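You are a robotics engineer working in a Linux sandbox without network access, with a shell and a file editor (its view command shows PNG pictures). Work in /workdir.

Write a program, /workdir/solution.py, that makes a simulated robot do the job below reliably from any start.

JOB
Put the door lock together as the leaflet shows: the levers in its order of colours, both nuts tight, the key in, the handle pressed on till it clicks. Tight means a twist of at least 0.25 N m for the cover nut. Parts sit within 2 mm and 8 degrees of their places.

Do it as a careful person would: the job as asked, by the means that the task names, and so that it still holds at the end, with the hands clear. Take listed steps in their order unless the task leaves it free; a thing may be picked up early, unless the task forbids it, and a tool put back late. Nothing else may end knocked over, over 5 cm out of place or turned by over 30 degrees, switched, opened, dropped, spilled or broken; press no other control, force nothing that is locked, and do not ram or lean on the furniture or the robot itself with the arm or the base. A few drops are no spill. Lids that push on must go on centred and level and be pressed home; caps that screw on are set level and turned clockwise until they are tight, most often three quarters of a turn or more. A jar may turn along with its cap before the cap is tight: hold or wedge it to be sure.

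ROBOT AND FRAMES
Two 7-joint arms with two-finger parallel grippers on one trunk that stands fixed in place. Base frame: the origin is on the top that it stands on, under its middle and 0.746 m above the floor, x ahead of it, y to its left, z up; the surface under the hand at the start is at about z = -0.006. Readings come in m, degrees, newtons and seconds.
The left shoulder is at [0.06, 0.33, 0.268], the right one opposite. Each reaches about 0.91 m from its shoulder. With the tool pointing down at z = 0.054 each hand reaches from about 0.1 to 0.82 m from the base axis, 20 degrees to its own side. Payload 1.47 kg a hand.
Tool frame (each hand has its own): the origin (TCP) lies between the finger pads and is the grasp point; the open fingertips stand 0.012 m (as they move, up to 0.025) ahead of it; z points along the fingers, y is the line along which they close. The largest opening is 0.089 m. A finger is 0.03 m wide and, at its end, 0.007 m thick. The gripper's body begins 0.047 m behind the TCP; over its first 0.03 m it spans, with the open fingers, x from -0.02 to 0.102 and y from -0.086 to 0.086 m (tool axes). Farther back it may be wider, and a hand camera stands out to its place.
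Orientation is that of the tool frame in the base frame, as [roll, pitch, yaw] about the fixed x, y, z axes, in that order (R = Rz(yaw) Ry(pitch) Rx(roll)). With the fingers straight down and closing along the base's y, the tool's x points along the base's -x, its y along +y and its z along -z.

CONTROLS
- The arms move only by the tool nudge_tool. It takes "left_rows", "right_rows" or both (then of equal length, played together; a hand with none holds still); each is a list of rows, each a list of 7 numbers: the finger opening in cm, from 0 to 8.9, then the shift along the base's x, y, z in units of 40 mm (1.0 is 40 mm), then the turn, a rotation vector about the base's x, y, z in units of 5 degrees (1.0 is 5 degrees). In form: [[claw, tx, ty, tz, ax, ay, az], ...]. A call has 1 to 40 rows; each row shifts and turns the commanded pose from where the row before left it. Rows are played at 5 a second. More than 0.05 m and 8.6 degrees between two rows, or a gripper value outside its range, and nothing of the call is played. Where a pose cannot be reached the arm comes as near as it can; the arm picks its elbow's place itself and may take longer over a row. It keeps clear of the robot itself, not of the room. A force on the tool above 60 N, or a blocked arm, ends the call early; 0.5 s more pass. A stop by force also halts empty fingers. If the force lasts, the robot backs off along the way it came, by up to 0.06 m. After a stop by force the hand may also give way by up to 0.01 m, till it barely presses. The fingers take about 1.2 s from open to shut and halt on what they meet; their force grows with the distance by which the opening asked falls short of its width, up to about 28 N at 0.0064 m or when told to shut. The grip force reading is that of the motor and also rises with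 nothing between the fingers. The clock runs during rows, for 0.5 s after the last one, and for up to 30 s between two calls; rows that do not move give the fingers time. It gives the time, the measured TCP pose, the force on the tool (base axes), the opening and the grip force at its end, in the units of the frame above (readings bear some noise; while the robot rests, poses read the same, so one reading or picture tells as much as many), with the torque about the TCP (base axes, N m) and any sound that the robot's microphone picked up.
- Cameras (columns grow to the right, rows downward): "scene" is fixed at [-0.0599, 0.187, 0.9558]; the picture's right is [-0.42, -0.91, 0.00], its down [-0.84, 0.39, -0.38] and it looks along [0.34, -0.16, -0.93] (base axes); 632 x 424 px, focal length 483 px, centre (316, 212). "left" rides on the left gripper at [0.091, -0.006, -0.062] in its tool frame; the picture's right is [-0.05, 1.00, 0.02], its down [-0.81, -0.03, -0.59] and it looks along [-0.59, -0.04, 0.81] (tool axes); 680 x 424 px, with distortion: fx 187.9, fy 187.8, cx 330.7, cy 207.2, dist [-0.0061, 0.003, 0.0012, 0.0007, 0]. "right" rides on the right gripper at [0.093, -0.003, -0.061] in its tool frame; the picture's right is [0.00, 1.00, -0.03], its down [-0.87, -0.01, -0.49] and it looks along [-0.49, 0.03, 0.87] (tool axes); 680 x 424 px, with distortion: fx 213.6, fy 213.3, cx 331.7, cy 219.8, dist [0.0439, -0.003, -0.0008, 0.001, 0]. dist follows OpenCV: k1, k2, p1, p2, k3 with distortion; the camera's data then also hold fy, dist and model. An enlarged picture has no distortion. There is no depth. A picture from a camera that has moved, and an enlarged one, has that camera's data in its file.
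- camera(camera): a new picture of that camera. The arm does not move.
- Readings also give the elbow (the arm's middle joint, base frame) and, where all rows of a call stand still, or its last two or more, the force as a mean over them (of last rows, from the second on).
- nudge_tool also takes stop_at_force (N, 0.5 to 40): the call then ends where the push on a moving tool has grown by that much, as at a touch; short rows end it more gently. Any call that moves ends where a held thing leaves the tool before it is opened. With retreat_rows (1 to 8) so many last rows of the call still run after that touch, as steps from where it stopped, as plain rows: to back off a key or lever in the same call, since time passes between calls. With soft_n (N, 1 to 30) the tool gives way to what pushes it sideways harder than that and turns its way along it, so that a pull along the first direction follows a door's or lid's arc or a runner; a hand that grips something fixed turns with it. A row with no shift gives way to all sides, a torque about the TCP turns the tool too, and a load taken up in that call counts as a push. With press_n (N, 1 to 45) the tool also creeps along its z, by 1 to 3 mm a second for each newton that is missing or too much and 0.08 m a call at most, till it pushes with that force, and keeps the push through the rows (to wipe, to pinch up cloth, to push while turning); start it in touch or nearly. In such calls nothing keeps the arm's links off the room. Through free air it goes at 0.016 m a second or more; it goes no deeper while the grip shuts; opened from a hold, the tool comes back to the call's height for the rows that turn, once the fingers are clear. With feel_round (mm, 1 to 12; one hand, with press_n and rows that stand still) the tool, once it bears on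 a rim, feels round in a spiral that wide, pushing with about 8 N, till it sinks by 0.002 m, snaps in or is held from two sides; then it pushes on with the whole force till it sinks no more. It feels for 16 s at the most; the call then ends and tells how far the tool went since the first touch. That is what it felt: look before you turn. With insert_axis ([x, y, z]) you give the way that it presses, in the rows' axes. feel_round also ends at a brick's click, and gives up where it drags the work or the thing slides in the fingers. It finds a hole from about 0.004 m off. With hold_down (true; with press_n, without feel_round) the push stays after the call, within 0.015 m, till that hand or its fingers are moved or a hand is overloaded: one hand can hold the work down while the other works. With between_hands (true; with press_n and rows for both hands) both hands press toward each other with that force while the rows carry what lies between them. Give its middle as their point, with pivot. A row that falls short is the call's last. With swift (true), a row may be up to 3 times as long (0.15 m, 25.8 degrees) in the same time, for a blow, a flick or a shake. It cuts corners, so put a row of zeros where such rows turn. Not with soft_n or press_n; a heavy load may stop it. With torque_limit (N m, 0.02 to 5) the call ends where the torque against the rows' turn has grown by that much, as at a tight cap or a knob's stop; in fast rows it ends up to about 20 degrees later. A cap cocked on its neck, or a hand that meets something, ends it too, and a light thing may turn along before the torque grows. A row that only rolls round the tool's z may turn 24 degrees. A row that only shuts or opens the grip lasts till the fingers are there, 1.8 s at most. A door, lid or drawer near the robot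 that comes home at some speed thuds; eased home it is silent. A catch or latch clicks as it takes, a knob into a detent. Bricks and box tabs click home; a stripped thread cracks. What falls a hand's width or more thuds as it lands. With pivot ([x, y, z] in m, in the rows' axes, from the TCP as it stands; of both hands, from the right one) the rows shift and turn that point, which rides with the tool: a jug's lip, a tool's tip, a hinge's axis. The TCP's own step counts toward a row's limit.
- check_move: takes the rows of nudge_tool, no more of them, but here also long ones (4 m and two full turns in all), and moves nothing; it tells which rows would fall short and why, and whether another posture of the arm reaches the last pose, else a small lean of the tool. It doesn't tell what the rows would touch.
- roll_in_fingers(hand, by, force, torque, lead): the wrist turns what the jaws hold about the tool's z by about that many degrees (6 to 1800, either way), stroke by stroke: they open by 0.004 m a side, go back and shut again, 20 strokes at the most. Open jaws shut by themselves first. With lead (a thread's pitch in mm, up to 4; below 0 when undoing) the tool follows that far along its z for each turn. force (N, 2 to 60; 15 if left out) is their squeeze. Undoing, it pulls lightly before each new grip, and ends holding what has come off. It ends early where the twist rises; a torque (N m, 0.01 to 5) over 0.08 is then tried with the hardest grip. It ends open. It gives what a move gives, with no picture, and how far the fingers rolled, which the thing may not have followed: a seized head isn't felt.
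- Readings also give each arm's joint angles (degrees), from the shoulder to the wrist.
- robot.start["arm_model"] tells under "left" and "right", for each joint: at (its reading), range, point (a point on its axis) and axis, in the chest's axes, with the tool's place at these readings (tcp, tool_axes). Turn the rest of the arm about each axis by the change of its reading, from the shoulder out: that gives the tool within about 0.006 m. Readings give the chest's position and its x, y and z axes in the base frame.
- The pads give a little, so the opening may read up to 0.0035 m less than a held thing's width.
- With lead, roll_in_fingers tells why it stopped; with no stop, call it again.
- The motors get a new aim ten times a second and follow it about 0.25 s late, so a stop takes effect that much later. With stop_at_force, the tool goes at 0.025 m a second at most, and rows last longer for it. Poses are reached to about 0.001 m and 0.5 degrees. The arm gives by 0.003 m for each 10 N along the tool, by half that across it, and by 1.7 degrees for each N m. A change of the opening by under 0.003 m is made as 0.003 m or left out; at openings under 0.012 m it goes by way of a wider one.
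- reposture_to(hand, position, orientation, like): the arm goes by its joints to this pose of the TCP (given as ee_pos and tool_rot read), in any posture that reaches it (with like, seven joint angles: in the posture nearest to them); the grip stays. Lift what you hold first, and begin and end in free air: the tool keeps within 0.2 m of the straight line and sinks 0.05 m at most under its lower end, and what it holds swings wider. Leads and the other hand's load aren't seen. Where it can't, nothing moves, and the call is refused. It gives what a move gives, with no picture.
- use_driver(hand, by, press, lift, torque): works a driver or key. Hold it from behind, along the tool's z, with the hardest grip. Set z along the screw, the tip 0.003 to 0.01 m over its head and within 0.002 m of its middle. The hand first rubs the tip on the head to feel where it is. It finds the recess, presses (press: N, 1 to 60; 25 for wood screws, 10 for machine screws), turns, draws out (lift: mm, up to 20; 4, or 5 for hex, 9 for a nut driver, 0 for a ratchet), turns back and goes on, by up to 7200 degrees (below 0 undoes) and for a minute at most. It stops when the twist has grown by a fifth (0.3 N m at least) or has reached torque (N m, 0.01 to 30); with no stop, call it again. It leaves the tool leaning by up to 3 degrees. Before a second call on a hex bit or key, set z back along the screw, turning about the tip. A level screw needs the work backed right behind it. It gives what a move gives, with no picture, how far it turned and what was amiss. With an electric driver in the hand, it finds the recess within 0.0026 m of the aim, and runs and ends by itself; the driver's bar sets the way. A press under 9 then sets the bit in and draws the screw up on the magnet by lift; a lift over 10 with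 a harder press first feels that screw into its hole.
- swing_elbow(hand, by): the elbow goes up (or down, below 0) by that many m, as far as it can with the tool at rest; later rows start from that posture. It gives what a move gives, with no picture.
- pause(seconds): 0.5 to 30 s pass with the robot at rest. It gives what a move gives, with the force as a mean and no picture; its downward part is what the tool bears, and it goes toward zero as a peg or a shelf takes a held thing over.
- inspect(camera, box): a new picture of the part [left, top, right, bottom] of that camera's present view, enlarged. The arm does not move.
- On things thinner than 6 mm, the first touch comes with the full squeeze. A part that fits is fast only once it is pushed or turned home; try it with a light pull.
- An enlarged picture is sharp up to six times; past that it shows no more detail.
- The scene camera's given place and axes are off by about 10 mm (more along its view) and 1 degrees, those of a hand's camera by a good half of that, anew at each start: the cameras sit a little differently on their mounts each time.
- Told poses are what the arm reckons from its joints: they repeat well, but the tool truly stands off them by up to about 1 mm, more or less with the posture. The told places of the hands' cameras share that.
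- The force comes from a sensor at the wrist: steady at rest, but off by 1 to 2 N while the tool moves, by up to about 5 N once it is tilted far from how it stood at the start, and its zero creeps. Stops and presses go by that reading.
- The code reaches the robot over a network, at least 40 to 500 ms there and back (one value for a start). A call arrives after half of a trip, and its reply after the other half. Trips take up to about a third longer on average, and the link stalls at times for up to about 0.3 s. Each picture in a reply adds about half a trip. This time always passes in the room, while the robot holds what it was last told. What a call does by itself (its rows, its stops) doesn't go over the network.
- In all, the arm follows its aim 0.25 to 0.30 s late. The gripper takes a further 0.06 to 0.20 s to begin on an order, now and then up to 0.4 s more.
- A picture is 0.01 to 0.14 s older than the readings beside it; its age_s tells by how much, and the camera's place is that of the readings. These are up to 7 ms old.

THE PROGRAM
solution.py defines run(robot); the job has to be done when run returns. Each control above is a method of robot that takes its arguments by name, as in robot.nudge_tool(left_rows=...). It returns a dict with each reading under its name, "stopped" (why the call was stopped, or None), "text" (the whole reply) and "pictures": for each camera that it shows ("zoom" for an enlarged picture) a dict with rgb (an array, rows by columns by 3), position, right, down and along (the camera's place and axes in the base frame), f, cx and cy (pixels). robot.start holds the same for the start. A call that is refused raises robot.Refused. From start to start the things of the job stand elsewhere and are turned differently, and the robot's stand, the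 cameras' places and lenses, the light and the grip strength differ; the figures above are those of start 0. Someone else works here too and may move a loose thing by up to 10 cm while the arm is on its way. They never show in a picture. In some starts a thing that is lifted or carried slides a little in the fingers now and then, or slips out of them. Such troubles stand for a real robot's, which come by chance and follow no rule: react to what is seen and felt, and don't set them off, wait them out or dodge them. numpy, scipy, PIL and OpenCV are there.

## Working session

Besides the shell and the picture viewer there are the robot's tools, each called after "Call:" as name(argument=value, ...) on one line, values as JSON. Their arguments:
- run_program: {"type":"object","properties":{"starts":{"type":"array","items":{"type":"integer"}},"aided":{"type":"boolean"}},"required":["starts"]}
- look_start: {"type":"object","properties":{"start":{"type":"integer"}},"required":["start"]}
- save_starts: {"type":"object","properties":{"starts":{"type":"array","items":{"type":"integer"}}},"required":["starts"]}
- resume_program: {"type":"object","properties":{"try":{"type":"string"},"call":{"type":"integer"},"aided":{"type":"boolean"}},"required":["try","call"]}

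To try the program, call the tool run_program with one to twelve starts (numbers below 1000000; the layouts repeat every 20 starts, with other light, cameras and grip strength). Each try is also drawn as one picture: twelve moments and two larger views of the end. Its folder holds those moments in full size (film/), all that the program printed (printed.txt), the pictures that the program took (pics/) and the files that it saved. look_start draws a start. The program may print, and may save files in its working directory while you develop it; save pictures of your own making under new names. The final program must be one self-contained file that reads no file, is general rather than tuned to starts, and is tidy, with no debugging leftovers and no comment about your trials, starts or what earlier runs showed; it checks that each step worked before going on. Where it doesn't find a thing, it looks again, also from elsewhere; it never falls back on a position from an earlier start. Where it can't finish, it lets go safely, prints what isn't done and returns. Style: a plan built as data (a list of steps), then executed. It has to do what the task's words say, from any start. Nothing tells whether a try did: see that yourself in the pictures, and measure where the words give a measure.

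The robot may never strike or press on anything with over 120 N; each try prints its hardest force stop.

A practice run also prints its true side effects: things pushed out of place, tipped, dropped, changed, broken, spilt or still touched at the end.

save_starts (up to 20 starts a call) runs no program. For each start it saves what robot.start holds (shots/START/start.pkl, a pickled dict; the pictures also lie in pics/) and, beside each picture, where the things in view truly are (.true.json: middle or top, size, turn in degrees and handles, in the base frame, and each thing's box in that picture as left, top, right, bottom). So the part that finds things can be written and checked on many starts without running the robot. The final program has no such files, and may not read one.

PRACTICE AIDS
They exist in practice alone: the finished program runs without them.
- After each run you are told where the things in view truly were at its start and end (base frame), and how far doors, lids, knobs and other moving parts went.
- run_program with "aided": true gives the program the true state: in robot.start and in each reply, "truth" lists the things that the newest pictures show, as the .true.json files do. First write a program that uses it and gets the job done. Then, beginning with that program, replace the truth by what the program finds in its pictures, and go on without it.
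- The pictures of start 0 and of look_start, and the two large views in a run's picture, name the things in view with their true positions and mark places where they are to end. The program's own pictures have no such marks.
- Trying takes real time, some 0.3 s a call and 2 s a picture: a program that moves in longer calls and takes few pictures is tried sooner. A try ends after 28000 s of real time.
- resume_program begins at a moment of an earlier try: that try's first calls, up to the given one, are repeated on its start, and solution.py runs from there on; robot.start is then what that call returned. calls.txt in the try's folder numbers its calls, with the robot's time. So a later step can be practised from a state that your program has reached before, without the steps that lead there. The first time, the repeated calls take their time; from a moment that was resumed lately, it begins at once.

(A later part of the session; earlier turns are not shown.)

```bash
cd /workdir && cat src/70_steps.py
```

```text
# ---------------------------------------------------------------- choosing a grip

LEAN_COSTS = {0: 0, -20: 10, 15: 12, -45: 14, 28: 18}
WRIST_COSTS = {1: 0, -1: 16}


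def leeway(tool, gap, points):
    """How near the hand comes to the points."""
    points = apply(inv(tool), points)
    points[:, 1] = np.abs(points[:, 1])
    near = points[box_distance(points, (-20, 0, -100), (102, gap / 2 + 42, 25)) < 20]
    return min(box_distance(near, *corners).min(initial=20) for corners in hand_boxes(gap))


def approach(bench, arm, part, place, grip, wrist=1):
    """The cheapest way for an arm to hold a part at a place: cost, the part's pose, and the posture over it.

    The fingers should have room, the camera should see part and case, and what has been tried should be varied.
    """
    things = bench.surroundings(part)
    points, options = things.surface(), []
    case = apply(pose(z=-30) @ bench.case.place, bench.case.shape.sample(100))
    for T in part.alike(place):
        low = T @ grip.tool
        high = pose(z=bench.room.table + HOVER + 5 - T[2, 3]) @ low
        cost, q = bench.room.best_posture(arm.hand, high, low, wrist)
        if cost < np.inf:
            cost += 3 * np.exp(-leeway(low, grip.width + 5, points) / 2)
            eye = (low @ arm.mount)[:3, 3]
            cost += 10 * things.hides(apply(T, part.shape.sample(20)), eye, 20).mean()
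            cost += 250 * max(part.shape.moved(T).hides(case, eye).mean() - 0.8, 0)
            cost += sum(10 * (low[:3, 1] @ tool[:3, 1]) ** 2 for tool in part.tried if norm((low - tool)[:3, 3]) < 30)
        options.append((cost, T, q))
    return min(options, key=lambda option: option[0])


def choose(bench, part):
    """The arm and the grip that suit both where the part lies and where it goes; the tool leans only if it must."""
    best, goal = (np.inf,), pose(z=part.drop) @ bench.case.place @ part.seat
    for wrist, lean, arm, upright in itertools.product(WRIST_COSTS, LEAN_COSTS, bench.arms, part.grips):
        grip, penalty = replace(upright, lean=lean), WRIST_COSTS[wrist] + LEAN_COSTS[lean] + upright.cost
        if penalty < best[0]:
            cost, place, q = approach(bench, arm, part, part.place, grip, wrist)
            if penalty + cost < best[0]:
                cost += penalty + approach(bench, arm, part, goal, grip, q[5])[0]
                best = min(best, (cost, arm, grip, place, q), key=lambda option: option[0])
    if best[0] == np.inf:
        raise Defeat(f"no hand can bring the {part.name} to its seat")
    return best[1:]


# ---------------------------------------------------------------- measuring from close by

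def measure(arm, name, shape, guess, slack, spread, **options):
    view = arm.look(apply(guess, shape.sample(200)), 1.25)
    found = match(shape, guess, [view], slack, spread, **options)
    if found.score < FOUND:
        raise Setback(f"the {name} is not where it should be")
    return found.pose


def screens(bench, arm, part, place):
    """What may hide a part at a place from an arm's camera, in the part's frame."""
    shape = bench.surroundings(part)
    if arm.part:
        shape += arm.part.shape.moved(arm.tool @ arm.held)
    return shape.weighted(0).moved(inv(place))


def measure_loose(bench, arm, part, spread=6):
    """Looks where a thing lies; if it is not there, it counts as lost."""
    shape = Shape(bench.look_of(part).edges, part.shape.solids) + screens(bench, arm, part, part.place)
    slack = 2.5, 2.5, 0.05 if part.coiled else 0.7, part.wobble, part.wobble, 2.5
    turn = np.degrees(spread / norm(shape.sample(50) - shape.middle).max()) if part.period else 0
    part.lost = True
    bench.note(part, measure(arm, part.name, shape, part.place, slack, (spread, spread, 0, 0, 0, min(turn, 12)),
                             sure=0.72 if part.grips else 0.5))


def measure_waiting(bench, arm, part, spread):
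    """Looks where a part is to be taken from. One in a socket of the stand can only lean and turn there."""
    if bench.berthed(part):
        measure_loose(bench, arm, bench.stand)
        if part.socketed:
            foot = pose(*bench.berth(part)[:3, 3])
            part.place[:3, 3], part.lost = foot[:3, 3], True
            shape = part.shape + screens(bench, arm, part, part.place)
            bench.note(part, measure(arm, part.name, shape, part.place, (0.6, 0.6, 0.4, 3, 3, 4), (0, 0, 0, 5, 5, 8),
                                     frame=foot))
            return
    measure_loose(bench, arm, part, spread)


def measure_held(bench, arm):
    """Looks how the part sits in the fingers. A spring's coils may show anywhere along it, so they don't tell that."""
    part, frame = arm.part, arm.hold.frame
    if not arm.holding:
        raise Setback(f"the {part.name} is not in the fingers")
    view = arm.look(apply(arm.tool @ arm.held, part.shape.sample(200)), 1.3)
    guess, slack = view.tool @ arm.held, (1.5, 3 if part.coiled else 0.3, 0.5, 0.5, 1.5, 1.0)
    shape = part.shape + bench.surroundings(part).weighted(0).moved(inv(guess))
    found = match(shape, guess, [view], slack, (4, 0, 0, 0, 8, 6), guess @ frame, 3)
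    if found.score < FOUND:
        put_back(arm)
        raise Setback(f"the {part.name} sits askew in the fingers")
    offset = inv(guess @ frame) @ found.pose @ frame
    offset[1, 3] *= not part.coiled
    arm.held = arm.held @ frame @ offset @ inv(frame)


def measure_fitted(bench, arm, part, guess, slack=(1.5, 1.5, 0.3), spread=(0,) * 6):
    """Looks how a part sits in the case; its pose is in the case's frame."""
    guess = bench.case.place @ guess
    shape = part.shape + screens(bench, arm, part, guess)
    return inv(bench.case.place) @ measure(arm, part.name, shape, guess, (*slack, part.wobble, part.wobble, 3), spread)


# ---------------------------------------------------------------- handling the parts

def lift(arm, tare):
    """Lifts the held part clear, unless something that it is caught in comes up with it."""
    part, start = arm.part, arm.aim
    arm.move(pose(z=45) @ start, step=8)
    if arm.weigh() - tare > part.weight + 0.8:
        arm.creep(start, 5, 3)
        release(arm)
        raise Setback(f"the {part.name} is caught")
    arm.rise()


def release(arm):
    """Opens the fingers and draws them back; the part counts as lost until it has been seen again."""
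    part = arm.part
    part.place, part.lost, arm.part = arm.tool @ arm.held, True, None
    arm.grip(min(max(arm.hold.width, arm.gap) + 5, WIDE_OPEN))
    arm.rise()


def put_back(arm):
    """Sets the held part down where it was taken from."""
    posture, tool = arm.source
    arm.rise()
    arm.travel(posture)
    arm.move(pose(z=45) @ tool)
    arm.creep(tool, 3, 2)
    release(arm)


def pick(bench, part):
    arm, grip, part.place, q = choose(bench, part)
    arm.travel(q)
    arm.calibrate()
    measure_waiting(bench, arm, part, 6)
    points = (bench.surroundings(part) + part.shape.moved(part.place)).surface()
    arm.grip(max(grip.width + np.arange(5, 12, 2),
                 key=lambda gap: gap / 5 + min(leeway(part.place @ grip.tool, gap, points), 3)))
    top = part.shape.edges[:, 2].max() - grip.frame[2, 3]
    arm.move(part.place @ pose(z=top + 15) @ grip.tool)
    measure_waiting(bench, arm, part, 3)
    tool, tare = part.place @ grip.tool, arm.weigh()
    part.tried, part.handled = (*part.tried, tool), True
    if not arm.creep(part.place @ pose(z=top + 3) @ grip.tool, 5, 4):
        if part.flat and tilt_of(part.place) < 3 and not bench.over_case(part):
            arm.creep(pose(z=-3) @ tool, 3, 0.6)
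        else:
            arm.creep(tool, 5, 3)
    shortfall = (arm.tool - tool)[2, 3]
    if shortfall > 2.5:
        part.lost = len(part.tried) > 1
        raise Setback(f"the fingers met something beside the {part.name}")
    arm.grip(grip.width - 3 if part.coiled else 0)
    arm.part, arm.hold, arm.held = part, grip, inv(pose(z=shortfall) @ tool) @ part.place
    if not arm.holding or arm.gap > grip.width + 3:
        release(arm)
        raise Setback(f"the fingers missed the {part.name}")
    if part.socketed and bench.berthed(part):
        arm.move(pose(z=1.5) @ part.nearest(bench.berth(part), part.place) @ inv(arm.held), turn=3)
    arm.source = q, arm.aim
    lift(arm, tare)
    measure_held(bench, arm)
    return arm


def entrance(bench, arm, part, seat):
    """The pose in which a part starts on its way in, by the case and by the part that it goes onto."""
    measure_loose(bench, arm, bench.case)
    T = pose(z=part.entry - seat[2, 3]) @ seat
    if part.mate:
        mate = bench.parts[part.mate]
        mate.fitted = measure_fitted(bench, arm, mate, mate.fitted)
        T = mate.fitted @ inv(mate.nearest(mate.seat, mate.fitted)) @ T
    return bench.case.place @ pose(*T[:2, 3], part.entry, yaw_of(T))


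def offer(bench, arm, part):
    """Brings the held part just over its entry; gives its seat in the case's frame."""
    raised = pose(z=part.drop) @ bench.case.place
    cost, place, q = approach(bench, arm, part, raised @ part.seat, arm.hold, arm.joints[5])
    if cost == np.inf:
        put_back(arm)
        raise Setback(f"the {arm.hand} hand cannot bring the {part.name} to its seat")
    seat = inv(raised) @ place
    arm.travel(q)
    for height in (15, 3):
        measure_held(bench, arm)
        arm.move(pose(z=height) @ entrance(bench, arm, part, seat) @ inv(arm.held))
    return seat


def lead_in(bench, arm, part, seat):
    """Lowers the held part into its seat, feeling round for it if it bears on a rim."""
    def height():
        return (inv(bench.case.place @ seat) @ arm.tool @ arm.held)[2, 3] - part.drop

    arm.clicked = arm.other.clicked = False
    tare = arm.weigh()
    if arm.lower(height() + 2) and height() > 3.5:
        measure_held(bench, arm)
        if tilt_of(arm.tool @ arm.held) < 2.5:
            arm.press(5, feel_round=3)
            measure_held(bench, arm)
        if height() > 3:
            arm.lift_off()
            lift(arm, tare - part.weight)
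            raise Setback(f"the {part.name} does not go in")
    if not arm.holding:
        raise Setback(f"the {part.name} is not in the fingers")


def square_up(bench, arm, seat):
    """Turns the held part, and what it is keyed to, to the heading of its seat."""
    place = arm.aim @ arm.held
    turn = yaw_of(inv(place) @ bench.case.place @ seat)
    if abs(turn) > 1.5:
        arm.move(pose(z=0.5) @ place @ pose(yaw=turn) @ inv(arm.held), turn=2)


def let_go(bench, arm, part, seat):
    """Opens the fingers, and looks whether the part stays in its seat."""
    release(arm)
    try:
        part.fitted = seat
        measure_loose(bench, arm, bench.case)
        bench.note(part, bench.case.place @ measure_fitted(bench, arm, part, seat, spread=(3, 3, 0, 0, 0, 8)))
    finally:
        part.fitted, bench.case.lost = None, False
    if not bench.accept(part):
        raise Setback(f"the {part.name} does not sit right")


def set_in(bench, part):
    """Brings a part to its seat, from wherever it is by now."""
    arm = next((arm for arm in bench.arms if arm.part is part), None)
    for thing in (bench.case, bench.stand, part):
        if thing.lost:
            bench.seek(thing)
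    if arm or not bench.accept(part):
        arm = arm or pick(bench, part)
        seat = offer(bench, arm, part)
        lead_in(bench, arm, part, seat)
        if part.mate and part.period:
            square_up(bench, arm, seat)
        let_go(bench, arm, part, seat)


def touch(bench, part, pushes):
    """Brings shut fingertips down on a part in the lock; the nearer arm is the stiffer. Gives arm and seated pose."""
    set_in(bench, part)
    place, options = bench.case.place @ part.seat, []
    for arm, push in itertools.product(bench.arms, pushes):
        cost, T, q = approach(bench, arm, part, place, push)
        options.append((cost + (norm(place[:3, 3] - SHOULDER[arm.hand]) / 250) ** 2, q, arm, T @ push.tool))
    cost, q, arm, tool = min(options, key=lambda option: option[0])
    if cost == np.inf:
        raise Defeat(f"no hand gets to the {part.name}")
    tool = inv(bench.case.place) @ tool
    arm.travel(q)
    arm.calibrate()
    arm.grip(40)
    arm.move(pose(z=25) @ bench.case.place @ tool)
    measure_loose(bench, arm, bench.case)
    arm.grip(0)
    arm.move(pose(z=12) @ bench.case.place @ tool)
    if not arm.lower(16, 3):
        part.fitted, part.lost = None, True
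        raise Setback(f"the {part.name} is not under the fingers")
    return arm, bench.case.place @ tool


def tuck_in(bench, spring):
    """Pushes the spring down into its pocket, where the fingers that brought it have no room."""
    arm, home = touch(bench, spring, grips((0, 0, SPRING_RADIUS * bench.size), 0, 90))
    for force in (6, 12):
        if arm.tool[2, 3] > home[2, 3] + 0.8:
            arm.press(force, 8)
    seated = arm.tool[2, 3] < home[2, 3] + 2
    arm.rise()
    spring.fitted, spring.lost = spring.seat if seated else None, not seated
    if not seated:
        raise Setback("the spring does not go down")


def press_home(bench, handle):
    """Presses the handle down over the spindle till it clicks."""
    arm, _ = touch(bench, handle, grips((0, 0, HANDLE_TOP * bench.size), 0, 0, 180))
    for force in (15, 30, 45):
        arm.press(force, 15)
        if arm.clicked or arm.other.clicked:
            break
    arm.rise()
    if not (arm.clicked or arm.other.clicked):
        raise Setback("the handle does not click")
```

```bash
cd /workdir && cat src/75_nuts.py src/80_plan.py; cat build.sh dev/full.py dev/part.sh dev/sum.sh dev/lg.sh
```

```text
# ---------------------------------------------------------------- tightening a nut with both hands

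TIGHT = 0.25
STROKE = 90


@dataclass
class Stance:
    """An arm at work: its tool's pose, the posture from which it comes in, and the room that it takes."""
    arm: Arm
    tool: np.ndarray
    outside: np.ndarray
    strain: float
    spheres: tuple


def stances(bench, arm, tools, roll=0):
    """The stances for those of the tool poses that the arm can get to and roll in, easiest first."""
    found = []
    for tool in tools:
        strain, outside = bench.room.best_posture(arm.hand, pose(z=50) @ tool @ pose(z=-25), tool)
        if strain < np.inf:
            sweep = nearest_posture(arm.hand, tool, outside) + np.outer(np.arange(0, roll + 1, 30) - roll / 2, np.eye(7)[6])
            centres, radii, links = arm_spheres(arm.hand, sweep)
            spheres = centres[:, links < 8].reshape(-1, 3), np.tile(radii[links < 8], len(sweep))
            found.append(Stance(arm, tool, outside, strain + bench.room.strain(arm.hand, sweep).mean(), spheres))
    return sorted(found, key=lambda stance: stance.strain)


def pressing_tools(bench, nut):
    """Poses in which shut fingers, leaning away from the nut, hover over a corner of the cover."""
    points = bench.surroundings().surface()
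    points = points[points[:, 2] > bench.room.table + LID + 3]
    body = list(itertools.product((-20, 102), (-45, 45), (-47, -100)))
    for corner in np.array(rectangle(-58, 58, -36, 36)):
        away = corner - nut.seat[:2, 3]
        for swing, lean, roll in itertools.product((-60, -30, 0, 30, 60), (20, 35, 50), range(0, 360, 30)):
            tool = (bench.case.place @ pose(*corner, LID + 16, np.degrees(np.arctan2(away[1], away[0])) + swing)
                    @ rotation(1, lean) @ DOWN @ pose(z=-fingertip(0), yaw=roll))
            if norm(away) > 60 and apply(tool, body)[:, 2].min() > bench.room.table + 42:
                if leeway(pose(z=-12) @ tool, 0, points) > 10:
                    yield tool


def choose_stances(bench, nut):
    """The stances of the arm that turns the nut and of the one that keeps the lock from turning."""
    home = bench.case.place @ pose(z=-THREAD) @ nut.seat
    turning, pressing = [T @ nut.grips[0].tool for T in nut.alike(home)], list(pressing_tools(bench, nut))
    options = []
    for arm in bench.arms:
        for turner, holder in itertools.product(stances(bench, arm, turning, STROKE), stances(bench, arm.other, pressing)):
            gap = sphere_gap(*turner.spheres, *holder.spheres)
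            if gap > 12:
                options.append((turner.strain + holder.strain + 30 * np.exp(-gap / 20), turner, holder))
    for _, turner, holder in sorted(options, key=lambda option: option[0])[:30]:
        hand = holder.arm.hand
        if route(bench.room, hand, HOME[hand], holder.outside, BARE_HAND, turner.spheres):
            return turner, holder
    raise Setback(f"there is no room for both hands at the {nut.name}")


@contextlib.contextmanager
def taking(stance):
    """The arm comes to its stance, and leaves it by the way it came whatever happens there."""
    arm = stance.arm
    arm.go(stance.outside)
    outside, opening = arm.aim, arm.opening
    try:
        yield
    finally:
        arm.grip(opening)
        arm.lift_off()
        arm.move(outside)


def hold_down(arm, tool):
    """Presses on the cover with shut fingers; the push lasts until that hand moves again."""
    arm.move(pose(z=15) @ tool, tool, step=12)
    if not arm.lower(22, 4, 1.5):
        raise Setback("the cover is not under the fingers")
    arm.press(25, 8, hold_down=True)


def stroke(arm, nut, torque, turn=15.0):
    """Turns the nut by one stroke at most, and goes back open; tells whether the twist rose to the torque."""
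    start, opening = arm.aim, arm.opening
    arm.grip(0)
    if arm.gap < nut.grips[0].width - 4:
        raise Setback(f"the {nut.name} is not between the fingers")
    reply = arm.move(start @ pose(yaw=STROKE), turn=turn, torque_limit=torque)
    arm.grip(opening)
    arm.move(start, turn=8 if reply["stopped"] else 15)
    return "torque" in (reply["stopped"] or "")


def nut_height(bench, arm, nut):
    """Looks how far the nut still stands over the cover."""
    measure_loose(bench, arm, bench.case)
    guess = pose(*nut.seat[:2, 3], nut.fitted[2, 3])
    nut.fitted = measure_fitted(bench, arm, nut, guess, (0.2, 0.2, 2), (0, 0, 3, 0, 0, 0))
    return nut.fitted[2, 3] - LID * bench.size


def run_down(bench, arm, nut, tool):
    """Turns the nut until it bears on the cover, and on until the pads slip. The tool's pose is in the case's frame."""
    snug = False
    for _ in range(12):
        if nut_height(bench, arm, nut) < 1.2 and snug:
            for _ in range(4):
                stroke(arm, nut, 2 * TIGHT, 8)
            if any(stroke(arm, nut, TIGHT) for _ in range(3)):
                return
        arm.move(bench.case.place @ tool @ pose(yaw=-STROKE / 2))
        snug = any(stroke(arm, nut, TIGHT) for _ in range(360 // STROKE))
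    raise Setback(f"the {nut.name} does not come tight")


def tighten(bench, nut):
    """One hand holds the lock down while the other turns the nut."""
    set_in(bench, nut)
    turner, holder = choose_stances(bench, nut)
    arm, to_case = turner.arm, inv(bench.case.place)
    arm.other.park()
    arm.other.grip(0)
    arm.calibrate()
    arm.grip(nut.grips[0].width + 10)
    with taking(turner):
        for over in (26, 0):
            nut_height(bench, arm, nut)
            arm.move(pose(z=over) @ bench.case.place @ to_case @ turner.tool, step=12)
        with taking(holder):
            hold_down(holder.arm, bench.case.place @ to_case @ holder.tool)
            run_down(bench, arm, nut, to_case @ turner.tool)
    measure_loose(bench, arm, bench.case)
# ---------------------------------------------------------------- the plan

@dataclass
class Step:
    text: str
    action: callable
    part: str = None


def stand_clear(bench):
    for arm in sorted(bench.arms, key=lambda arm: -norm(arm.joints - HOME[arm.hand])):
        arm.park()


PLAN = [
    Step("find the case", find_case),
    Step("read the leaflet", read_leaflet),
    Step("find the parts", find_parts),
    Step("put the latch bolt in", set_in, "latch bolt"),
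    Step("put the follower in", set_in, "follower"),
    Step("put the spring in", set_in, "spring"),
    Step("tuck the spring down", tuck_in, "spring"),
    Step("put the dead bolt in", set_in, "dead bolt"),
    *(Step(f"put the {lever} in", set_in, lever) for lever in LEVERS),
    Step("put the spacer on", set_in, "spacer"),
    Step("put the cover on", set_in, "cover"),
    Step("put the first nut on", set_in, "first nut"),
    Step("tighten the first nut", tighten, "first nut"),
    Step("put the second nut on", set_in, "second nut"),
    Step("tighten the second nut", tighten, "second nut"),
    Step("put the key in", set_in, "key"),
    Step("put the spindle in", set_in, "spindle"),
    Step("put the rose on", set_in, "rose"),
    Step("put the handle on", set_in, "handle"),
    Step("press the handle home", press_home, "handle"),
    Step("bring the hands clear", stand_clear),
]
ATTEMPTS = 10


def back_off(bench):
    """Lifts the hands after a setback; a part that has left the fingers counts as lost below them."""
    for arm in bench.arms:
        with contextlib.suppress(Setback):
            if arm.part and not arm.holding:
                release(arm)
            arm.rise()


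def persist(bench, step):
    """Does a step, trying afresh after each setback."""
    for _ in range(ATTEMPTS):
        try:
            return step.action(bench, bench.parts[step.part]) if step.part else step.action(bench)
        except Setback as setback:
            print(f"Setback: {setback}.")
            back_off(bench)
    raise Defeat(f"{ATTEMPTS} attempts to {step.text} failed")


def give_up(bench):
    for arm in bench.arms:
        with contextlib.suppress(Setback):
            if arm.part:
                put_back(arm)
    back_off(bench)
    with contextlib.suppress(Setback):
        stand_clear(bench)


def execute(bench, plan):
    for k, step in enumerate(plan):
        try:
            persist(bench, step)
        except Defeat as defeat:
            give_up(bench)
            print(f"Stopped: {defeat}. Not done: {', '.join(step.text for step in plan[k:])}.")
            return
    print("The lock is together.")


def run(robot):
    execute(Bench(robot), PLAN)
#!/bin/bash
# concatenates src/*.py into dev/lock.py; with "final" also into solution.py
cd /workdir
python3 - <<'P'
import glob
open('dev/lock.py','w').write('\n\n'.join(open(f).read() for f in sorted(glob.glob('src/*.py'))))
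P
[ "$1" = final ] && cp dev/lock.py solution.py
true
import sys; sys.path.insert(0,'/workdir/dev')
import hooks
import lock as K
hooks.STATE['echo']=False
def run(robot):
    try: K.run(robot)
    finally: hooks.save(truth=robot.start.get('truth'))
#!/bin/bash
# part.sh "name,name": solution that does only these parts
cat > /workdir/solution.py <<E
import sys; sys.path.insert(0,'/workdir/dev')
import hooks
import lock as K
def run(robot):
    try: K.execute(K.Bench(robot),[s for s in K.PLAN if s.part is None or s.part in '$1'.split(',')])
    finally: hooks.save()
E
#!/bin/bash
# sum.sh RUN: setbacks, sounds, slips per start
for d in /workdir/runs/$1*; do echo "--- $(basename $d)"; awk '/^== /{tag=$0; sub(/ cpu.*/,"",tag)} /Trying|Setback|LOOSE|CONFIRM|together|Stopped|heard|left the tool|feel_round|REFUSED|GAVE/{if(tag!=last){print tag; last=tag}; l=$0; if(l==prev){n++} else {print substr(l,1,'${2:-170}')}; prev=l}' $d/log.txt; done
#!/bin/bash
# short log: without plain moves
cut -c1-${2:-400} /workdir/runs/$1*/log.txt | grep -v -E "(nudge|repos).*\] +$|repos.*cl[0-9]+ +$"
```

```bash
cd /workdir && cat src/10_geometry.py src/20_kinematics.py dev/hooks.py dev/tp.py dev/ed.py
```

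```text
"""Assembles the mortice lock as its leaflet shows.

The hand cameras find the parts and measure them against drawings of their edges. The plan is a list of
steps, each of which picks one part, seats it, and checks the result. Lengths are in mm, angles in degrees.
"""
import contextlib
import itertools
import re
from dataclasses import dataclass, field, replace

import cv2
import numpy as np
from scipy.spatial.transform import Rotation


# ---------------------------------------------------------------- geometry

def rotation(axis, angle):
    """4 x 4 turn (or a stack of them) about the x, y or z axis (0, 1, 2)."""
    a = np.radians(np.asarray(angle, float))
    T = np.tile(np.eye(4), a.shape + (1, 1))
    i, j = (axis + 1) % 3, (axis + 2) % 3
    T[..., i, i] = T[..., j, j] = np.cos(a)
    T[..., j, i] = np.sin(a)
    T[..., i, j] = -np.sin(a)
    return T


def pose(x=0.0, y=0.0, z=0.0, yaw=0.0):
    T = rotation(2, yaw)
    T[:3, 3] = x, y, z
    return T


def twist(v):
    """Pose from a shift and a rotation vector."""
    T = pose(*v[:3])
    T[:3, :3] = cv2.Rodrigues(np.radians(np.asarray(v[3:6], float)))[0]
    return T


def turn_of(T):
    return Rotation.from_matrix(T[:3, :3]).as_rotvec(degrees=True)


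def twist_of(T):
    return np.r_[T[:3, 3], turn_of(T)]


def yaw_of(T):
    return np.degrees(np.arctan2(T[1, 0], T[0, 0]))


def tilt_of(T):
    return np.degrees(np.arccos(np.clip(T[2, 2], -1, 1)))


def apply(T, points):
    return np.asarray(points, float) @ T[:3, :3].T + T[:3, 3]


def wrap(angle, period=360.0):
    return (angle + period / 2) % period - period / 2


def norm(v):
    return np.linalg.norm(v, axis=-1)


def unit(v):
    return v / np.maximum(norm(v), 1e-9)[..., None]


inv = np.linalg.inv
DOWN = rotation(0, 180)
# ---------------------------------------------------------------- arm kinematics

HANDS = ("left", "right")
SHOULDER = {"left": np.array([60.0, 330.0, 268.0]), "right": np.array([60.0, -330.0, 268.0])}
JOINT_SIGN = {"left": np.array([-1, 1, -1, 1, -1, 1, -1]), "right": np.ones(7)}
JOINT_LOW = np.array([-175.0, -116, -175, -3, -175, -95, -175])
JOINT_HIGH = np.array([175.0, 118, 175, 181, 175, 178, 175])
UPPER_ARM, FOREARM, WRIST = (52.5, 0, 293.0), (-77.5, 0, 342.5), (-76.0, 0, 97.0)
FLANGE_TO_TOOL = pose(0, 0, 149.8, 180)


def link_poses(hand, q):
    """Poses of the seven links and of the tool for joint angles q (..., 7)."""
    q = np.asarray(q, float)
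    offsets = (SHOULDER[hand], (0, 0, 0), (0, 0, 0), UPPER_ARM, FOREARM, (0, 0, 0), WRIST)
    T, out = np.eye(4), []
    for k, offset in enumerate(offsets):
        T = T @ pose(*offset) @ rotation(1 if k % 2 else 2, q[..., k])
        out.append(T)
    return out + [T @ FLANGE_TO_TOOL]


def postures(hand, T, spacing=4.0, margin=6.0):
    """Joint angles that reach tool pose T, sampled along the last joint."""
    q7 = np.repeat(np.arange(-172, 173, spacing), 2)
    link6 = T @ inv(FLANGE_TO_TOOL) @ rotation(2, -q7) @ inv(pose(*WRIST))
    v = np.einsum("nji,nj->ni", link6[:, :3, :3], SHOULDER[hand] - link6[:, :3, 3])
    a, b = np.array(UPPER_ARM), np.array(FOREARM)
    with np.errstate(invalid="ignore"):
        bend = np.arccos((norm(v) ** 2 - a @ a - b @ b) / (2 * norm(a) * norm(b)))
        q4 = np.degrees(bend + np.arctan2(a[0], a[2]) - np.arctan2(b[0], b[2]))
        u = -b - rotation(1, -q4)[:, :3, :3] @ a
        q5 = np.degrees(np.arcsin(-v[:, 1] / u[:, 0]))
        q5[1::2] = wrap(180 - q5[1::2])
        q6 = np.degrees(np.arctan2(u[:, 0] * np.cos(np.radians(q5)), u[:, 2]) - np.arctan2(v[:, 0], v[:, 2]))
        R = link6 @ rotation(1, -q6) @ rotation(2, -q5) @ rotation(1, -q4)
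        q1 = np.degrees(np.arctan2(R[:, 1, 2], R[:, 0, 2]))
        q2 = np.degrees(np.arccos(np.clip(R[:, 2, 2], -1, 1)))
        q3 = np.degrees(np.arctan2(R[:, 2, 1], -R[:, 2, 0]))
        q = wrap(np.vstack([np.c_[q1, q2, q3, q4, q5, q6, q7], np.c_[q1 + 180, -q2, q3 + 180, q4, q5, q6, q7]]))
        return q[np.all((q > JOINT_LOW + margin) & (q < JOINT_HIGH - margin), axis=1)]


def nearest_posture(hand, T, like):
    q = postures(hand, T)
    return q[norm(q - like).argmin()]


def beads(*stations):
    """Overlapping spheres (x, y, z, radius) strung along the given ones."""
    out = [np.array(stations[:1], float)]
    for a, b in itertools.pairwise(np.array(stations, float)):
        n = int(np.ceil(norm(b[:3] - a[:3]) / min(a[3], b[3])))
        out.append(np.linspace(a, b, n + 1)[1:])
    return np.vstack(out)


LINK_SPHERES = (
    (0, beads((0, 0, -230, 52), (0, 0, -100, 48), (0, 0, 0, 50))),
    (1, beads((0, 75, 0, 58), (0, 75, 105, 48), (0, 0, 115, 48), (0, 0, 180, 48))),
    (2, beads((0, 0, 200, 48), (52, 0, 293, 50))),
    (3, beads((0, -80, 0, 52), (-60, -75, 80, 42), (-77, 0, 120, 42))),
    (4, beads((0, 0, -170, 42), (0, -20, -130, 38), (0, -75, -70, 30), (0, -65, 0, 40))),
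    (5, beads((0, 0, 0, 42), (-76, 0, -30, 44), (-76, 0, 90, 42))),
    (7, beads((0, 0, -120, 45))),
    (7, beads((0, -33, -75, 32), (0, 33, -75, 32))),
    (7, beads((55, 0, -105, 22), (93, 0, -68, 22))),
    (8, beads((0, -35, -45, 28), (0, -12, 0, 16), (0, 12, 0, 16), (0, 35, -45, 28))),
)


def arm_spheres(hand, q):
    """Centres (..., n, 3), radii and link numbers of the spheres that enclose an arm; link 8 is the fingers."""
    T = link_poses(hand, q)
    T.append(T[-1])
    mirror = (1, JOINT_SIGN[hand][0], 1)
    centres = [s[:, :3] * mirror @ np.swapaxes(T[k][..., :3, :3], -1, -2) + T[k][..., None, :3, 3]
               for k, s in LINK_SPHERES]
    return (np.concatenate(centres, axis=-2), np.concatenate([s[:, 3] for _, s in LINK_SPHERES]),
            np.concatenate([np.full(len(s), k) for k, s in LINK_SPHERES]))
"""dev only: logs calls, stores views and checkpoints"""
import pickle,time,os,glob,sys,traceback,numpy as np,cv2
import lock as K
np.set_printoptions(precision=2,suppress=True,linewidth=200)
import builtins
LOG=open('log.txt','a',buffering=1)
def print(*a): builtins.print(*a,file=LOG)
def both(*a): print('PRINT',*a); STATE['echo'] and builtins.print(*a)
K.print=both
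VIEWS=[];FITS=[];STATE={'tag':'','verbose':True,'echo':False};CK={}
def pack(v,**k):
    return dict(jpg=cv2.imencode('.jpg',v.rgb[...,::-1],[cv2.IMWRITE_JPEG_QUALITY,96,cv2.IMWRITE_JPEG_SAMPLING_FACTOR,cv2.IMWRITE_JPEG_SAMPLING_FACTOR_444])[1],camera=v.camera,focal=v.focal,centre=v.centre,tool=v.tool,**k)
_look=K.Arm.look
def look(self,*a,**k):
    v=_look(self,*a,**k); v.n=len(VIEWS)
    VIEWS.append(pack(v,hand=self.hand,gap=self.gap,tag=STATE['tag'],call=N[0],q={h:np.array(self.readings[h+'_joint angles'])*K.JOINT_SIGN[h] for h in K.HANDS},truth=self.readings.get('truth')))
    return v
K.Arm.look=look
_call=K.Arm.call
N=[2]
def call(self,control,**a):
    N[0]+=1
    try: r=_call(self,control,**a)
    except K.Setback as e: print('   #%d REFUSED'%N[0],e); raise
    if control in('inspect','camera'): return r
    ex=[l for l in r['text'].split('\n') if l.strip() and not l.startswith(('left_','right_','chest','time_s','head pan')) and 'allow' not in l]
    o={k:v for k,v in a.items() if not k.endswith('rows') and k not in('hand','position','orientation','like')}
    if STATE['verbose'] or r['stopped']:
        print('   #%d t%.0f %s %s'%(N[0],self.readings['time_s'],self.hand[0],control[:5]),self.tool[:3,3].round(1),'g%.1f'%self.gap,'F',self.reading('ft_force'),*( [self.joints.round(),'cl%.0f'%self.room.clearance(self.hand,self.joints)] if control=='reposture_to' else []),o or '',' '.join(ex).replace(': the force on the tool changed by as much as was asked; the commanded pose now lies on the row\'s line, as far along as the tool got',' TOUCH')[:500])
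    return r
K.Arm.call=call
_move=K.Arm.move
MISS=[]
def move(self,*t,**k):
    r=_move(self,*t,**k)
    if not r['stopped']: MISS.append((N[0],*(self.tool-t[-1])[:3,3],*K.turn_of(self.tool@K.inv(t[-1]))))
    return r
K.Arm.move=move
_follow=K.Arm.follow
def follow(self,st):
    _follow(self,st); MISS.append((-N[0],*(self.tool-self.aim)[:3,3],*K.turn_of(self.tool@K.inv(self.aim))))
K.Arm.follow=follow
_match=K.match
def match(shape,guess,views,*a,**k):
    t=time.process_time(); f=_match(shape,guess,views,*a,**k); fr=sys._getframe(1); L=fr.f_locals
    name=L.get('name') or getattr(L.get('part'),'name','gauge'); M=K.pose(*shape.middle)
    print('      fit%d v%s %s: %.2f seen %.0f'%(len(FITS),getattr(views[-1],'n','?'),name,f.score,f.seen),K.twist_of(K.inv(guess@M)@f.pose@M),'%.1fs'%(time.process_time()-t),'CONFIRM' if len(views)>1 else '')
    FITS.append(dict(name=name,shape=K.Shape(shape.edges.astype(np.float32),shape.solids),guess=guess,views=[getattr(v,'n',None) for v in views],fit=f,args=(a,k)))
    return f
K.match=match
_cand=K.Bench.sightings
def cand(self,*a,**k):
    t=time.process_time(); R=_cand(self,*a,**k)
    print('   cand',a[0].name,' '.join('%.2f(%d,%d,%d y%d t%d)'%(f.score,*f.pose[:3,3],K.yaw_of(f.pose),K.tilt_of(f.pose)) for f in R[:5]),'%.0fs'%(time.process_time()-t))
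    return R
K.Bench.sightings=cand
K.Arm.__getstate__=lambda s:{k:({a:b for a,b in v.items() if a!='pictures'} if k=='readings' else dict(v,rgb=np.zeros((424,680,0))) if k=='lens' else v) for k,v in s.__dict__.items() if k!='robot'}
K.Bench.__getstate__=lambda s:dict(s.__dict__,views=[])
def checkpoint(tag,bench,**k):
    STATE['tag']=tag; CK[tag]=pickle.dumps(dict(bench=bench,N=N[0],**k)); print('== %s call %d cpu %.0f'%(tag,N[0],time.process_time()))
def restore(robot,run,tag):
    D=pickle.loads(pickle.load(open(glob.glob('/workdir/runs/%s*/ck.pkl'%run)[0],'rb'))[tag]); b=D['bench']
    r=dict(robot.pause(seconds=.5)); N[0]=D['N']+1
    for a in b.arms: a.robot,a.readings=robot,r; a.tool=a.told_pose()
    if isinstance(b.room.refused,list): b.room.refused=K.Room().refused
    new=K.list_parts(b.size)
    for n,p in new.items():
        for f in KEEP:
            if hasattr(b.parts[n],f): setattr(p,f,getattr(b.parts[n],f))
    for a in b.arms:
        if a.part: a.part=new[a.part.name]
    b.parts=new
    return D
KEEP=('place','fitted','lost','colour','handled','tried')
def save(**k):
    pickle.dump(CK,open('ck.pkl','wb')); pickle.dump(dict(views=VIEWS,fits=FITS,miss=MISS,**k),open('views.pkl','wb'))
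_persist=K.persist
def persist(bench,step):
    if step.part: checkpoint(step.action.__name__+' '+step.part,bench)
    return _persist(bench,step)
K.persist=persist
def resume(robot,run,tag,skip=0,count=99):
    b=restore(robot,run,tag)['bench']
    k=[s.action.__name__+' '+(s.part or '') for s in K.PLAN].index(tag)
    K.execute(b,K.PLAN[k+skip:k+skip+count]); checkpoint('end',b); return b
_held=K.measure_held
def measure_held(b,arm):
    _held(b,arm); f=arm.hold.frame; print('      held',K.twist_of(K.inv(f)@arm.hold.tool@arm.held@f),'to seat',K.twist_of(K.inv(arm.part.nearest(b.case.place@arm.part.seat,arm.tool@arm.held))@arm.tool@arm.held))
K.measure_held=measure_held
_lead=K.lead_in
def lead_in(b,arm,part,seat):
    _lead(b,arm,part,seat); print('   DEPTH',K.twist_of(K.inv(b.case.place@seat)@arm.tool@arm.held))
K.lead_in=lead_in
_accept=K.Bench.accept
def accept(b,p):
    was=p.fitted is not None; r=_accept(b,p); T=K.inv(b.case.place)@p.place
    if not was and p.handled: print('   FITTED' if r else '   LOOSE',p.name,K.twist_of(K.inv(p.nearest(p.seat,T))@T))
    return r
K.Bench.accept=accept
_choose=K.choose
def choose(b,p):
    r=_choose(b,p); print('   choose',r[0].hand,K.twist_of(r[1].frame).round(),'lean',r[1].lean,'at',K.twist_of(r[2]).round()); return r
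K.choose=choose
"""offline planner test"""
from ld import *
import lock as K,sys
LEAF={20:(498,100,-88,.912),21:(521,-104,-107,.897),22:(482,-434,-92,1.026),23:(517,1,-93,.917),25:(549,27,-82,1.016),26:(510,-1,-96,1),27:(504,-325,-89,.967),28:(508,-329,-94,.977),29:(526,-93,-96,.887),30:(493,-49,-98,1),31:(579,-344,-89,1),34:(500,-153,-89,.906),35:(503,58,-86,.99),36:(457,-200,-86,.99),24:(509,10,-95,1)}
def truths(s):
    try: return pickle.load(open('tt%d.pkl'%s,'rb'))
    except Exception:
        T=survey(s)[1]
        for t in truth(s%20): T.setdefault(t['name'],t)
        pickle.dump(T,open('tt%d.pkl'%s,'wb'));return T
NAMES={'case':('lock case',0,0),'cover':('lock cover',0,0),'latch bolt':('latch bolt',-44,0),'dead bolt':('dead bolt',-19.5,0),'rose':('handle rose',0,0),'follower':('brass follower',0,8),'first nut':('cover nut',0,0),'second nut':('cover nut 2',0,0),'spacer':('nylon spacer',0,0),'handle':('door handle',-49,0),'spring':('coil spring',0,0),'key':('door key',0,0),'spindle':('square spindle',0,0),**{n:(c+' lock lever',22.8,0) for n,c in zip(LEVERS,LEVER_HUES)}}
ORDER=['latch bolt','follower','spring','dead bolt']+LEVERS+['spacer','cover','first nut','second nut','key','spindle','rose','handle']
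def make(s):
    T=truths(s);b=ck('033_start45','set_in latch bolt')['bench'];z=T['lock case']['foot_top_z'][0]*1000
    b.size=T['lock case']['size'][0]/.145;b.parts=list_parts(b.size);b.room=Room(table=z)
    for a in b.arms: a.room=b.room
    k,p=(np.array(T[n]['centre'])*1000 for n in('door key','square spindle'))
    st=pose(*k[:2],z,np.degrees(np.arctan2(*(k-p)[1::-1])))@pose(14.75,18.35);b.note(b.parts['stand'],st)
    for n,(m,x,y) in NAMES.items():
        P=b.parts[n]
        if m in T: b.note(P,tpose(T[m],z+P.rest)@pose(-x,-y))
        elif n=='handle': b.note(P,st@pose(60,30,P.rest))
    x,y,yaw,sz=LEAF.get(s,(520,b.case.place[1,3],-92,1));sh=pose(x,y,z,yaw)@LEAFLET_SLOPE
    b.room.blocks['leaflet']=sh,sz*np.array([-222,0,-300]),sz*np.array([222,322,0]);b.room.back=apply(sh,(0,322*sz,0))[0]+20
    b.fence();b.room.right=min(b.room.right,*(apply(p.place,p.shape.edges[:,:3])[:,1].min()-130 for p in b.parts.values() if not p.lost));return b
MOVES=[]
def follow(self,stations):
    for q in stations: self.readings[self.hand+'_joint angles']=q*JOINT_SIGN[self.hand];MOVES.append(q)
if __name__=='__main__':
  Arm.follow=follow
  for s in map(int,sys.argv[1:]):
    b=make(s);o=[];t0=time.time();MOVES.clear()
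    for n in ORDER:
        P=b.parts[n];nn=n[:3]+n[-1]
        if P.lost: continue
        try:
            arm,grip,place,q=choose(b,P);c1=approach(b,arm,P,place,grip,q[5])[0];c2,_,q2=approach(b,arm,P,pose(z=P.drop)@b.case.place@P.seat,grip,q[5])
            if c1>9 or c2>12 or grip.lean or grip.cost: o.append('%s:%s%.0f+%.0f(l%.0f)'%(nn,arm.hand[0]+('L%d '%grip.lean if grip.lean else '')+'C'*(grip.cost>0)+'F'*int(q[5]<0)+'f'*int(q2[5]<0),c1,c2,leeway(place@grip.tool,grip.width+5,b.surroundings(P).surface())))
            g=q;arm.travel(q);arm.part,arm.held=P,inv(grip.tool);g=q2;arm.travel(q2)
        except (Setback,Defeat) as e: o.append('%s:NOHAND'%nn if 'no hand' in str(e) else '\n   %s:NOWAY %s solo=%s %s->%s other %s\n'%(nn,arm.hand[0],bool(route(b.room,arm.hand,arm.joints,g,arm.load)),arm.joints.astype(int),g.astype(int),arm.other.joints.astype(int)))
        for a in b.arms: a.part=None
        P.fitted=P.seat
    print(s,'%.0fs %d moves'%(time.time()-t0,len(MOVES)),*o,flush=True)
def sub(f,a,b):
    import glob
    f=glob.glob('/workdir/src/%s*'%f)[0] if isinstance(f,int) else f
    s=open(f).read(); assert s.count(a)==1,(f,a,s.count(a)); open(f,'w').write(s.replace(a,b))
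```

```bash
cd /workdir && cat solution.py; ls runs | tail -20; cat runs/039*/printed.txt | head -80; grep -n "def fingertip" -A32 src/35_drawings.py
```

```text
import sys; sys.path.insert(0,'/workdir/dev')
import hooks
from lock import *
import lock as K
import re
hooks.STATE['verbose']=False
def run(robot):
    b=Bench(robot);L,R=b.arms
    def test(arm,base,az,lean,roll,zs,gap=25):
        ax=pose(*SHOULDER[base][:2],0,az)
        tool=lambda d,z: ax@pose(d,0,z)@rotation(1,lean)@pose(yaw=roll)@DOWN@pose(z=-fingertip(gap))
        c,q=b.room.best_posture(arm.hand,tool(180,130),tool(170,40))
        if c==np.inf: return hooks.print('skip',arm.hand,base,az,lean,roll)
        try: arm.travel(q);arm.grip(gap)
        except Setback as e: return hooks.print(e)
        o=[]
        for z in zs:
            r=robot.check_move(**{arm.hand+'_rows':[[gap/10,0,0,(z-130)/80,0,0,0]]*2+[[gap/10,*(-ax[:3,0]*3/40),0,0,0]]*38})
            t=r['text'].split('\n')[0];m=re.search(r'rows? (\d+)',t);w=re.search(r'\(row \d+: (.*?); short by ([\d.]+)',t)
            o.append((z,180-3*(int(m[1])-2)+1000*float(w[2]),w[1][-9:]) if w else (z,t[:80]))
        hooks.print(arm.hand,az,'lean',lean,'roll',roll,'gap',gap,o)
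    for lean,roll in ((20,0),(30,0),(20,90),(35,90),(50,90),(65,90),(45,180),(60,180),(35,45)):
        test(L,'left',-48,lean,roll,(10,30,60,90))
    for az in (0,-20,-90): test(L,'left',az,30,0,(10,30,60,90))
    for gap in (5,60,89): test(L,'left',-48,30,0,(10,30,60,90),gap)
    for lean,roll in ((30,0),(35,90),(50,90),(65,90),(60,180)):
        test(R,'left',-48,lean,roll,(10,30,60,90))
031_start45
031_start46
031_start47
031_start55
031_start60
032_start47
033_start45
033_start48
034_start45
035_start43
035_start45
036_start43
036_start45
037_start61
037_start62
037_start68
037_start75
038_start61
038_start75
039_start75
14:def fingertip(gap):
15-    """How far the fingertips stand ahead of the tool's origin at this opening."""
16-    return np.sqrt(55 ** 2 - (gap / 2 - 8.935) ** 2) - 30.04
17-
18-
19-def draw_fingers(gap):
20-    finger = (prism(rounded(1.4, 38.8, -14.6, 14.6, 2.85), 0, 2.05)
21-              + prism(rounded(0, 40, -15.85, 15.85, 4), 2.05, 7, skip=range(4, 11))
22-              + solid([rectangle(17, 50, -11, 11)], 7, 12.7) + solid([rectangle(37, 80, -19, 19)], 2, 24))
23-    finger = finger.moved(pose(0, gap / 2, fingertip(gap), 90) @ rotation(1, 90))
24-    return finger + finger.moved(pose(yaw=180))
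25-
26-
27-def hand_boxes(gap):
28-    """Low and high corners of the boxes that enclose the hand's half on the side of positive y."""
29-    tip, y = fingertip(gap), gap / 2
30-    wedge = [[(-16, y, tip - 50), (16, y + 7.7 + 0.45 * up, tip - up)] for up in range(0, 36, 3)]
31-    return np.array(wedge + [[(-20, y, tip - 50), (20, y + 24, tip - 34)], [(-20, 0, -80), (20, y + 42, tip - 50)],
32-                             [(-20, 0, -100), (102, 45, -47)]])
33-
34-
35-def draw_case():
36-    walls = [(-72.5, -50.3), (69.94, -50.3), (69.94, -47.6), (-69.8, -47.6), (-69.8, 47.6), (69.94, 47.6),
37-             (69.94, 50.3), (-72.5, 50.3)]
38-    shape = box(-72.5, 72.5, -50.3, 50.3, 0, FLOOR) + prism(walls, FLOOR, RIM, skip=(1, 5))
39-    for *outline, top in ((69.94, 72.5, -50.3, -26.98, RIM), (69.94, 72.5, 3.61, 19.53, RIM),
40-                          (69.94, 72.5, 42.46, 50.3, RIM), (-5.43, 3.92, 31.2, 35.0, 12.12),
41-                          (-5.43, 3.92, 42.37, 46.3, 12.12), (22.95, 27.04, 19.54, 32.58, 20.62),
42-                          (30.16, 53.25, 16.7, 19.9, 12.47), (30.16, 53.25, 32.5, 34.9, 12.47),
43-                          (30.16, 53.25, 19.9, 32.5, 8.42)):
44-        shape += box(*outline, FLOOR, top, 0.33)
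45-    shape += turned([(12.79, FLOOR), (12.79, 8.32), (10.77, 8.32), (9.63, 7.11), (9.63, FLOOR)], *HUB)
46-    shape += turned([(6.76, FLOOR), (6.76, 6.87), (5.29, 6.87), (3.33, 5.05), (3.33, FLOOR)], *KEYWAY)
```

```bash
cd /workdir && cat runs/039*/log.txt | cut -c1-330; dev/lg.sh 038_start75 200 | sed -n '/set_in follower/,$p' | head -40
```

```text
left -48 lean 20 roll 0 gap 25 [(10, 85.0, "ot's body"), (30, 'every row is in reach'), (60, 'every row is in reach'), (90, 'every row is in reach')]
left -48 lean 30 roll 0 gap 25 [(10, 81.0, "ot's body"), (30, 'every row is in reach'), (60, 'every row is in reach'), (90, 'every row is in reach')]
left -48 lean 20 roll 90 gap 25 [(10, 110.0, "ot's body"), (30, 102.0, "ot's body"), (60, 'every row is in reach'), (90, 'every row is in reach')]
left -48 lean 35 roll 90 gap 25 [(10, 93.0, "ot's body"), (30, 'every row is in reach'), (60, 'every row is in reach'), (90, 'every row is in reach')]
left -48 lean 50 roll 90 gap 25 [(10, 88.0, "ot's body"), (30, 'every row is in reach'), (60, 'every row is in reach'), (90, 'every row is in reach')]
skip left left -48 65 90
left -48 lean 45 roll 180 gap 25 [(10, 75.0, "ot's body"), (30, 'every row is in reach'), (60, 'every row is in reach'), (90, 'every row is in reach')]
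left -48 lean 60 roll 180 gap 25 [(10, 'every row is in reach'), (30, 'every row is in reach'), (60, 'every row is in reach'), (90, 'every row is in reach')]
left -48 lean 35 roll 45 gap 25 [(10, 90.0, "ot's body"), (30, 'every row is in reach'), (60, 'every row is in reach'), (90, 'every row is in reach')]
left 0 lean 30 roll 0 gap 25 [(10, 87.0, "ot's body"), (30, 93.0, "ot's body"), (60, 96.0, "ot's body"), (90, 84.0, "ot's body")]
left -20 lean 30 roll 0 gap 25 [(10, 85.0, "ot's body"), (30, 'every row is in reach'), (60, 'every row is in reach'), (90, 'every row is in reach')]
left -90 lean 30 roll 0 gap 25 [(10, 189.0, "ot's body"), (30, 'every row is in reach'), (60, 'every row is in reach'), (90, 'every row is in reach')]
left -48 lean 30 roll 0 gap 5 [(10, 81.0, "ot's body"), (30, 'every row is in reach'), (60, 'every row is in reach'), (90, 'every row is in reach')]
left -48 lean 30 roll 0 gap 60 [(10, 79.0, "ot's body"), (30, 'every row is in reach'), (60, 'every row is in reach'), (90, 'every row is in reach')]
left -48 lean 30 roll 0 gap 89 [(10, 73.0, "ot's body"), (30, 'every row is in reach'), (60, 'every row is in reach'), (90, 'every row is in reach')]
right -48 lean 30 roll 0 gap 25 [(10, 82.0, "ot's body"), (30, 'every row is in reach'), (60, 'every row is in reach'), (90, 'every row is in reach')]
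right -48 lean 35 roll 90 gap 25 [(10, 94.0, "ot's body"), (30, 'every row is in reach'), (60, 'every row is in reach'), (90, 'every row is in reach')]
right -48 lean 50 roll 90 gap 25 [(10, 88.0, "ot's body"), (30, 'every row is in reach'), (60, 'every row is in reach'), (90, 'every row is in reach')]
skip right left -48 65 90
right -48 lean 60 roll 180 gap 25 [(10, 70.0, "ot's body"), (30, 'every row is in reach'), (60, 'every row is in reach'), (90, 'every row is in reach')]
== set_in follower call 54 cpu 44
   choose left [ 0.  0. 20.  0.  0. 30.] lean 28 at [120. 265.  -8.   0.   0. -80.]
      fit8 v36 follower: 0.81 seen 249 [ 0.9   0.08  0.15  0.05 -0.07  0.74] 0.0s 
   #58 t98 l nudge [120.7 263.5 110. ] g28.7 F [-0.2 -0.8  0.2]  left hand out of reach, approached as far as the arm can: row 2 (row 2: the arm would meet the robot's body; short by 0.008 m and 0.0 d
PRINT Setback: the left hand did not get there: out of reach.
   choose left [ 0.  0. 20.  0.  0. 30.] lean 28 at [120. 264.  -8.  -0.  -0. -79.]
      fit9 v37 follower: 0.78 seen 247 [-0.06 -0.32  0.24  0.01 -0.04  0.08] 0.0s 
   #62 t104 l nudge [120.9 263.4 110.5] g28.7 F [ 0.1 -0.3 -0.3]  left hand out of reach, approached as far as the arm can: row 2 (row 2: the arm would meet the robot's body; short by 0.008 m and 0.0 
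PRINT Setback: the left hand did not get there: out of reach.
   choose left [ 0.  0. 20.  0.  0. 30.] lean 28 at [120. 264.  -7.  -0.  -0. -79.]
      fit10 v38 follower: 0.78 seen 247 [-0.04  0.19  0.07  0.02 -0.01  0.03] 0.0s 
   #66 t110 l nudge [120.  263.1 110.6] g28.7 F [ 0.  -0.5 -0.3]  left hand out of reach, approached as far as the arm can: row 2 (row 2: the arm would meet the robot's body; short by 0.008 m and 0.0 
PRINT Setback: the left hand did not get there: out of reach.
   choose left [ 0.  0. 20.  0.  0. 30.] lean 28 at [120. 264.  -7.  -0.  -0. -79.]
      fit11 v39 follower: 0.78 seen 247 [ 0.14  0.04  0.07  0.04 -0.03  0.02] 0.0s 
   #70 t115 l nudge [120.2 263.1 110.8] g28.7 F [ 0.2 -0.4  0. ]  left hand out of reach, approached as far as the arm can: row 2 (row 2: the arm would meet the robot's body; short by 0.008 m and 0.0 
PRINT Setback: the left hand did not get there: out of reach.
   choose left [ 0.  0. 20.  0.  0. 30.] lean 28 at [120. 264.  -7.  -0.  -0. -79.]
      fit12 v40 follower: 0.79 seen 247 [-0.06  0.08  0.01  0.01  0.01 -0.05] 0.0s 
   #74 t121 l nudge [120.8 263.6 110.6] g28.7 F [ 0.4 -0.8 -0.2]  left hand out of reach, approached as far as the arm can: row 2 (row 2: the arm would meet the robot's body; short by 0.008 m and 0.0 
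PRINT Setback: the left hand did not get there: out of reach.
   choose left [ 0.  0. 20.  0.  0. 30.] lean 28 at [120. 264.  -7.   0.  -0. -79.]
      fit13 v41 follower: 0.78 seen 247 [ 0.03 -0.04  0.09  0.01 -0.03  0.05] 0.0s 
   #78 t127 l nudge [120.5 263.7 110.9] g28.7 F [ 0.4 -0.5 -0.2]  left hand out of reach, approached as far as the arm can: row 2 (row 2: the arm would meet the robot's body; short by 0.008 m and 0.0 
PRINT Setback: the left hand did not get there: out of reach.
   choose left [ 0.  0. 20.  0.  0. 30.] lean 28 at [120. 264.  -7.   0.  -0. -79.]
      fit14 v42 follower: 0.78 seen 247 [ 0.07  0.03  0.02  0.   -0.03  0.04] 0.0s 
   #82 t132 l nudge [120.6 263.5 110.5] g28.7 F [ 0.3 -0.7 -0.1]  left hand out of reach, approached as far as the arm can: row 2 (row 2: the arm would meet the robot's body; short by 0.008 m and 0.0 
PRINT Setback: the left hand did not get there: out of reach.
   choose left [ 0.  0. 20.  0.  0. 30.] lean 28 at [120. 264.  -7.  -0.  -0. -79.]
      fit15 v43 follower: 0.79 seen 247 [-0.06  0.01  0.02  0.01 -0.   -0.02] 0.0s 
   #86 t138 l nudge [121.1 263.5 110.4] g28.7 F [ 0.1 -0.6 -0.1]  left hand out of reach, approached as far as the arm can: row 2 (row 2: the arm would meet the robot's body; short by 0.008 m and 0.0 
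PRINT Setback: the left hand did not get there: out of reach.
   choose left [ 0.  0. 20.  0.  0. 30.] lean 28 at [120. 264.  -7.  -0.  -0. -79.]
      fit16 v44 follower: 0.79 seen 247 [ 0.15  0.1  -0.06  0.01 -0.02 -0.02] 0.0s 
   #90 t143 l nudge [120.7 263.5 110.2] g28.7 F [ 0.  -0.4 -0.2]  left hand out of reach, approached as far as the arm can: row 2 (row 2: the arm would meet the robot's body; short by 0.008 m and 0.0 
PRINT Setback: the left hand did not get there: out of reach.
   choose left [ 0.  0. 20.  0.  0. 30.] lean 28 at [120. 264.  -7.  -0.  -0. -79.]
      fit17 v45 follower: 0.79 seen 247 [ 0.03 -0.11 -0.   -0.   -0.02  0.01] 0.0s 
   #94 t149 l nudge [120.7 263.5 110.6] g28.7 F [-0.1 -0.4 -0.1]  left hand out of reach, approached as far as the arm can: row 2 (row 2: the arm would meet the robot's body; short by 0.008 m and 0.0 
```

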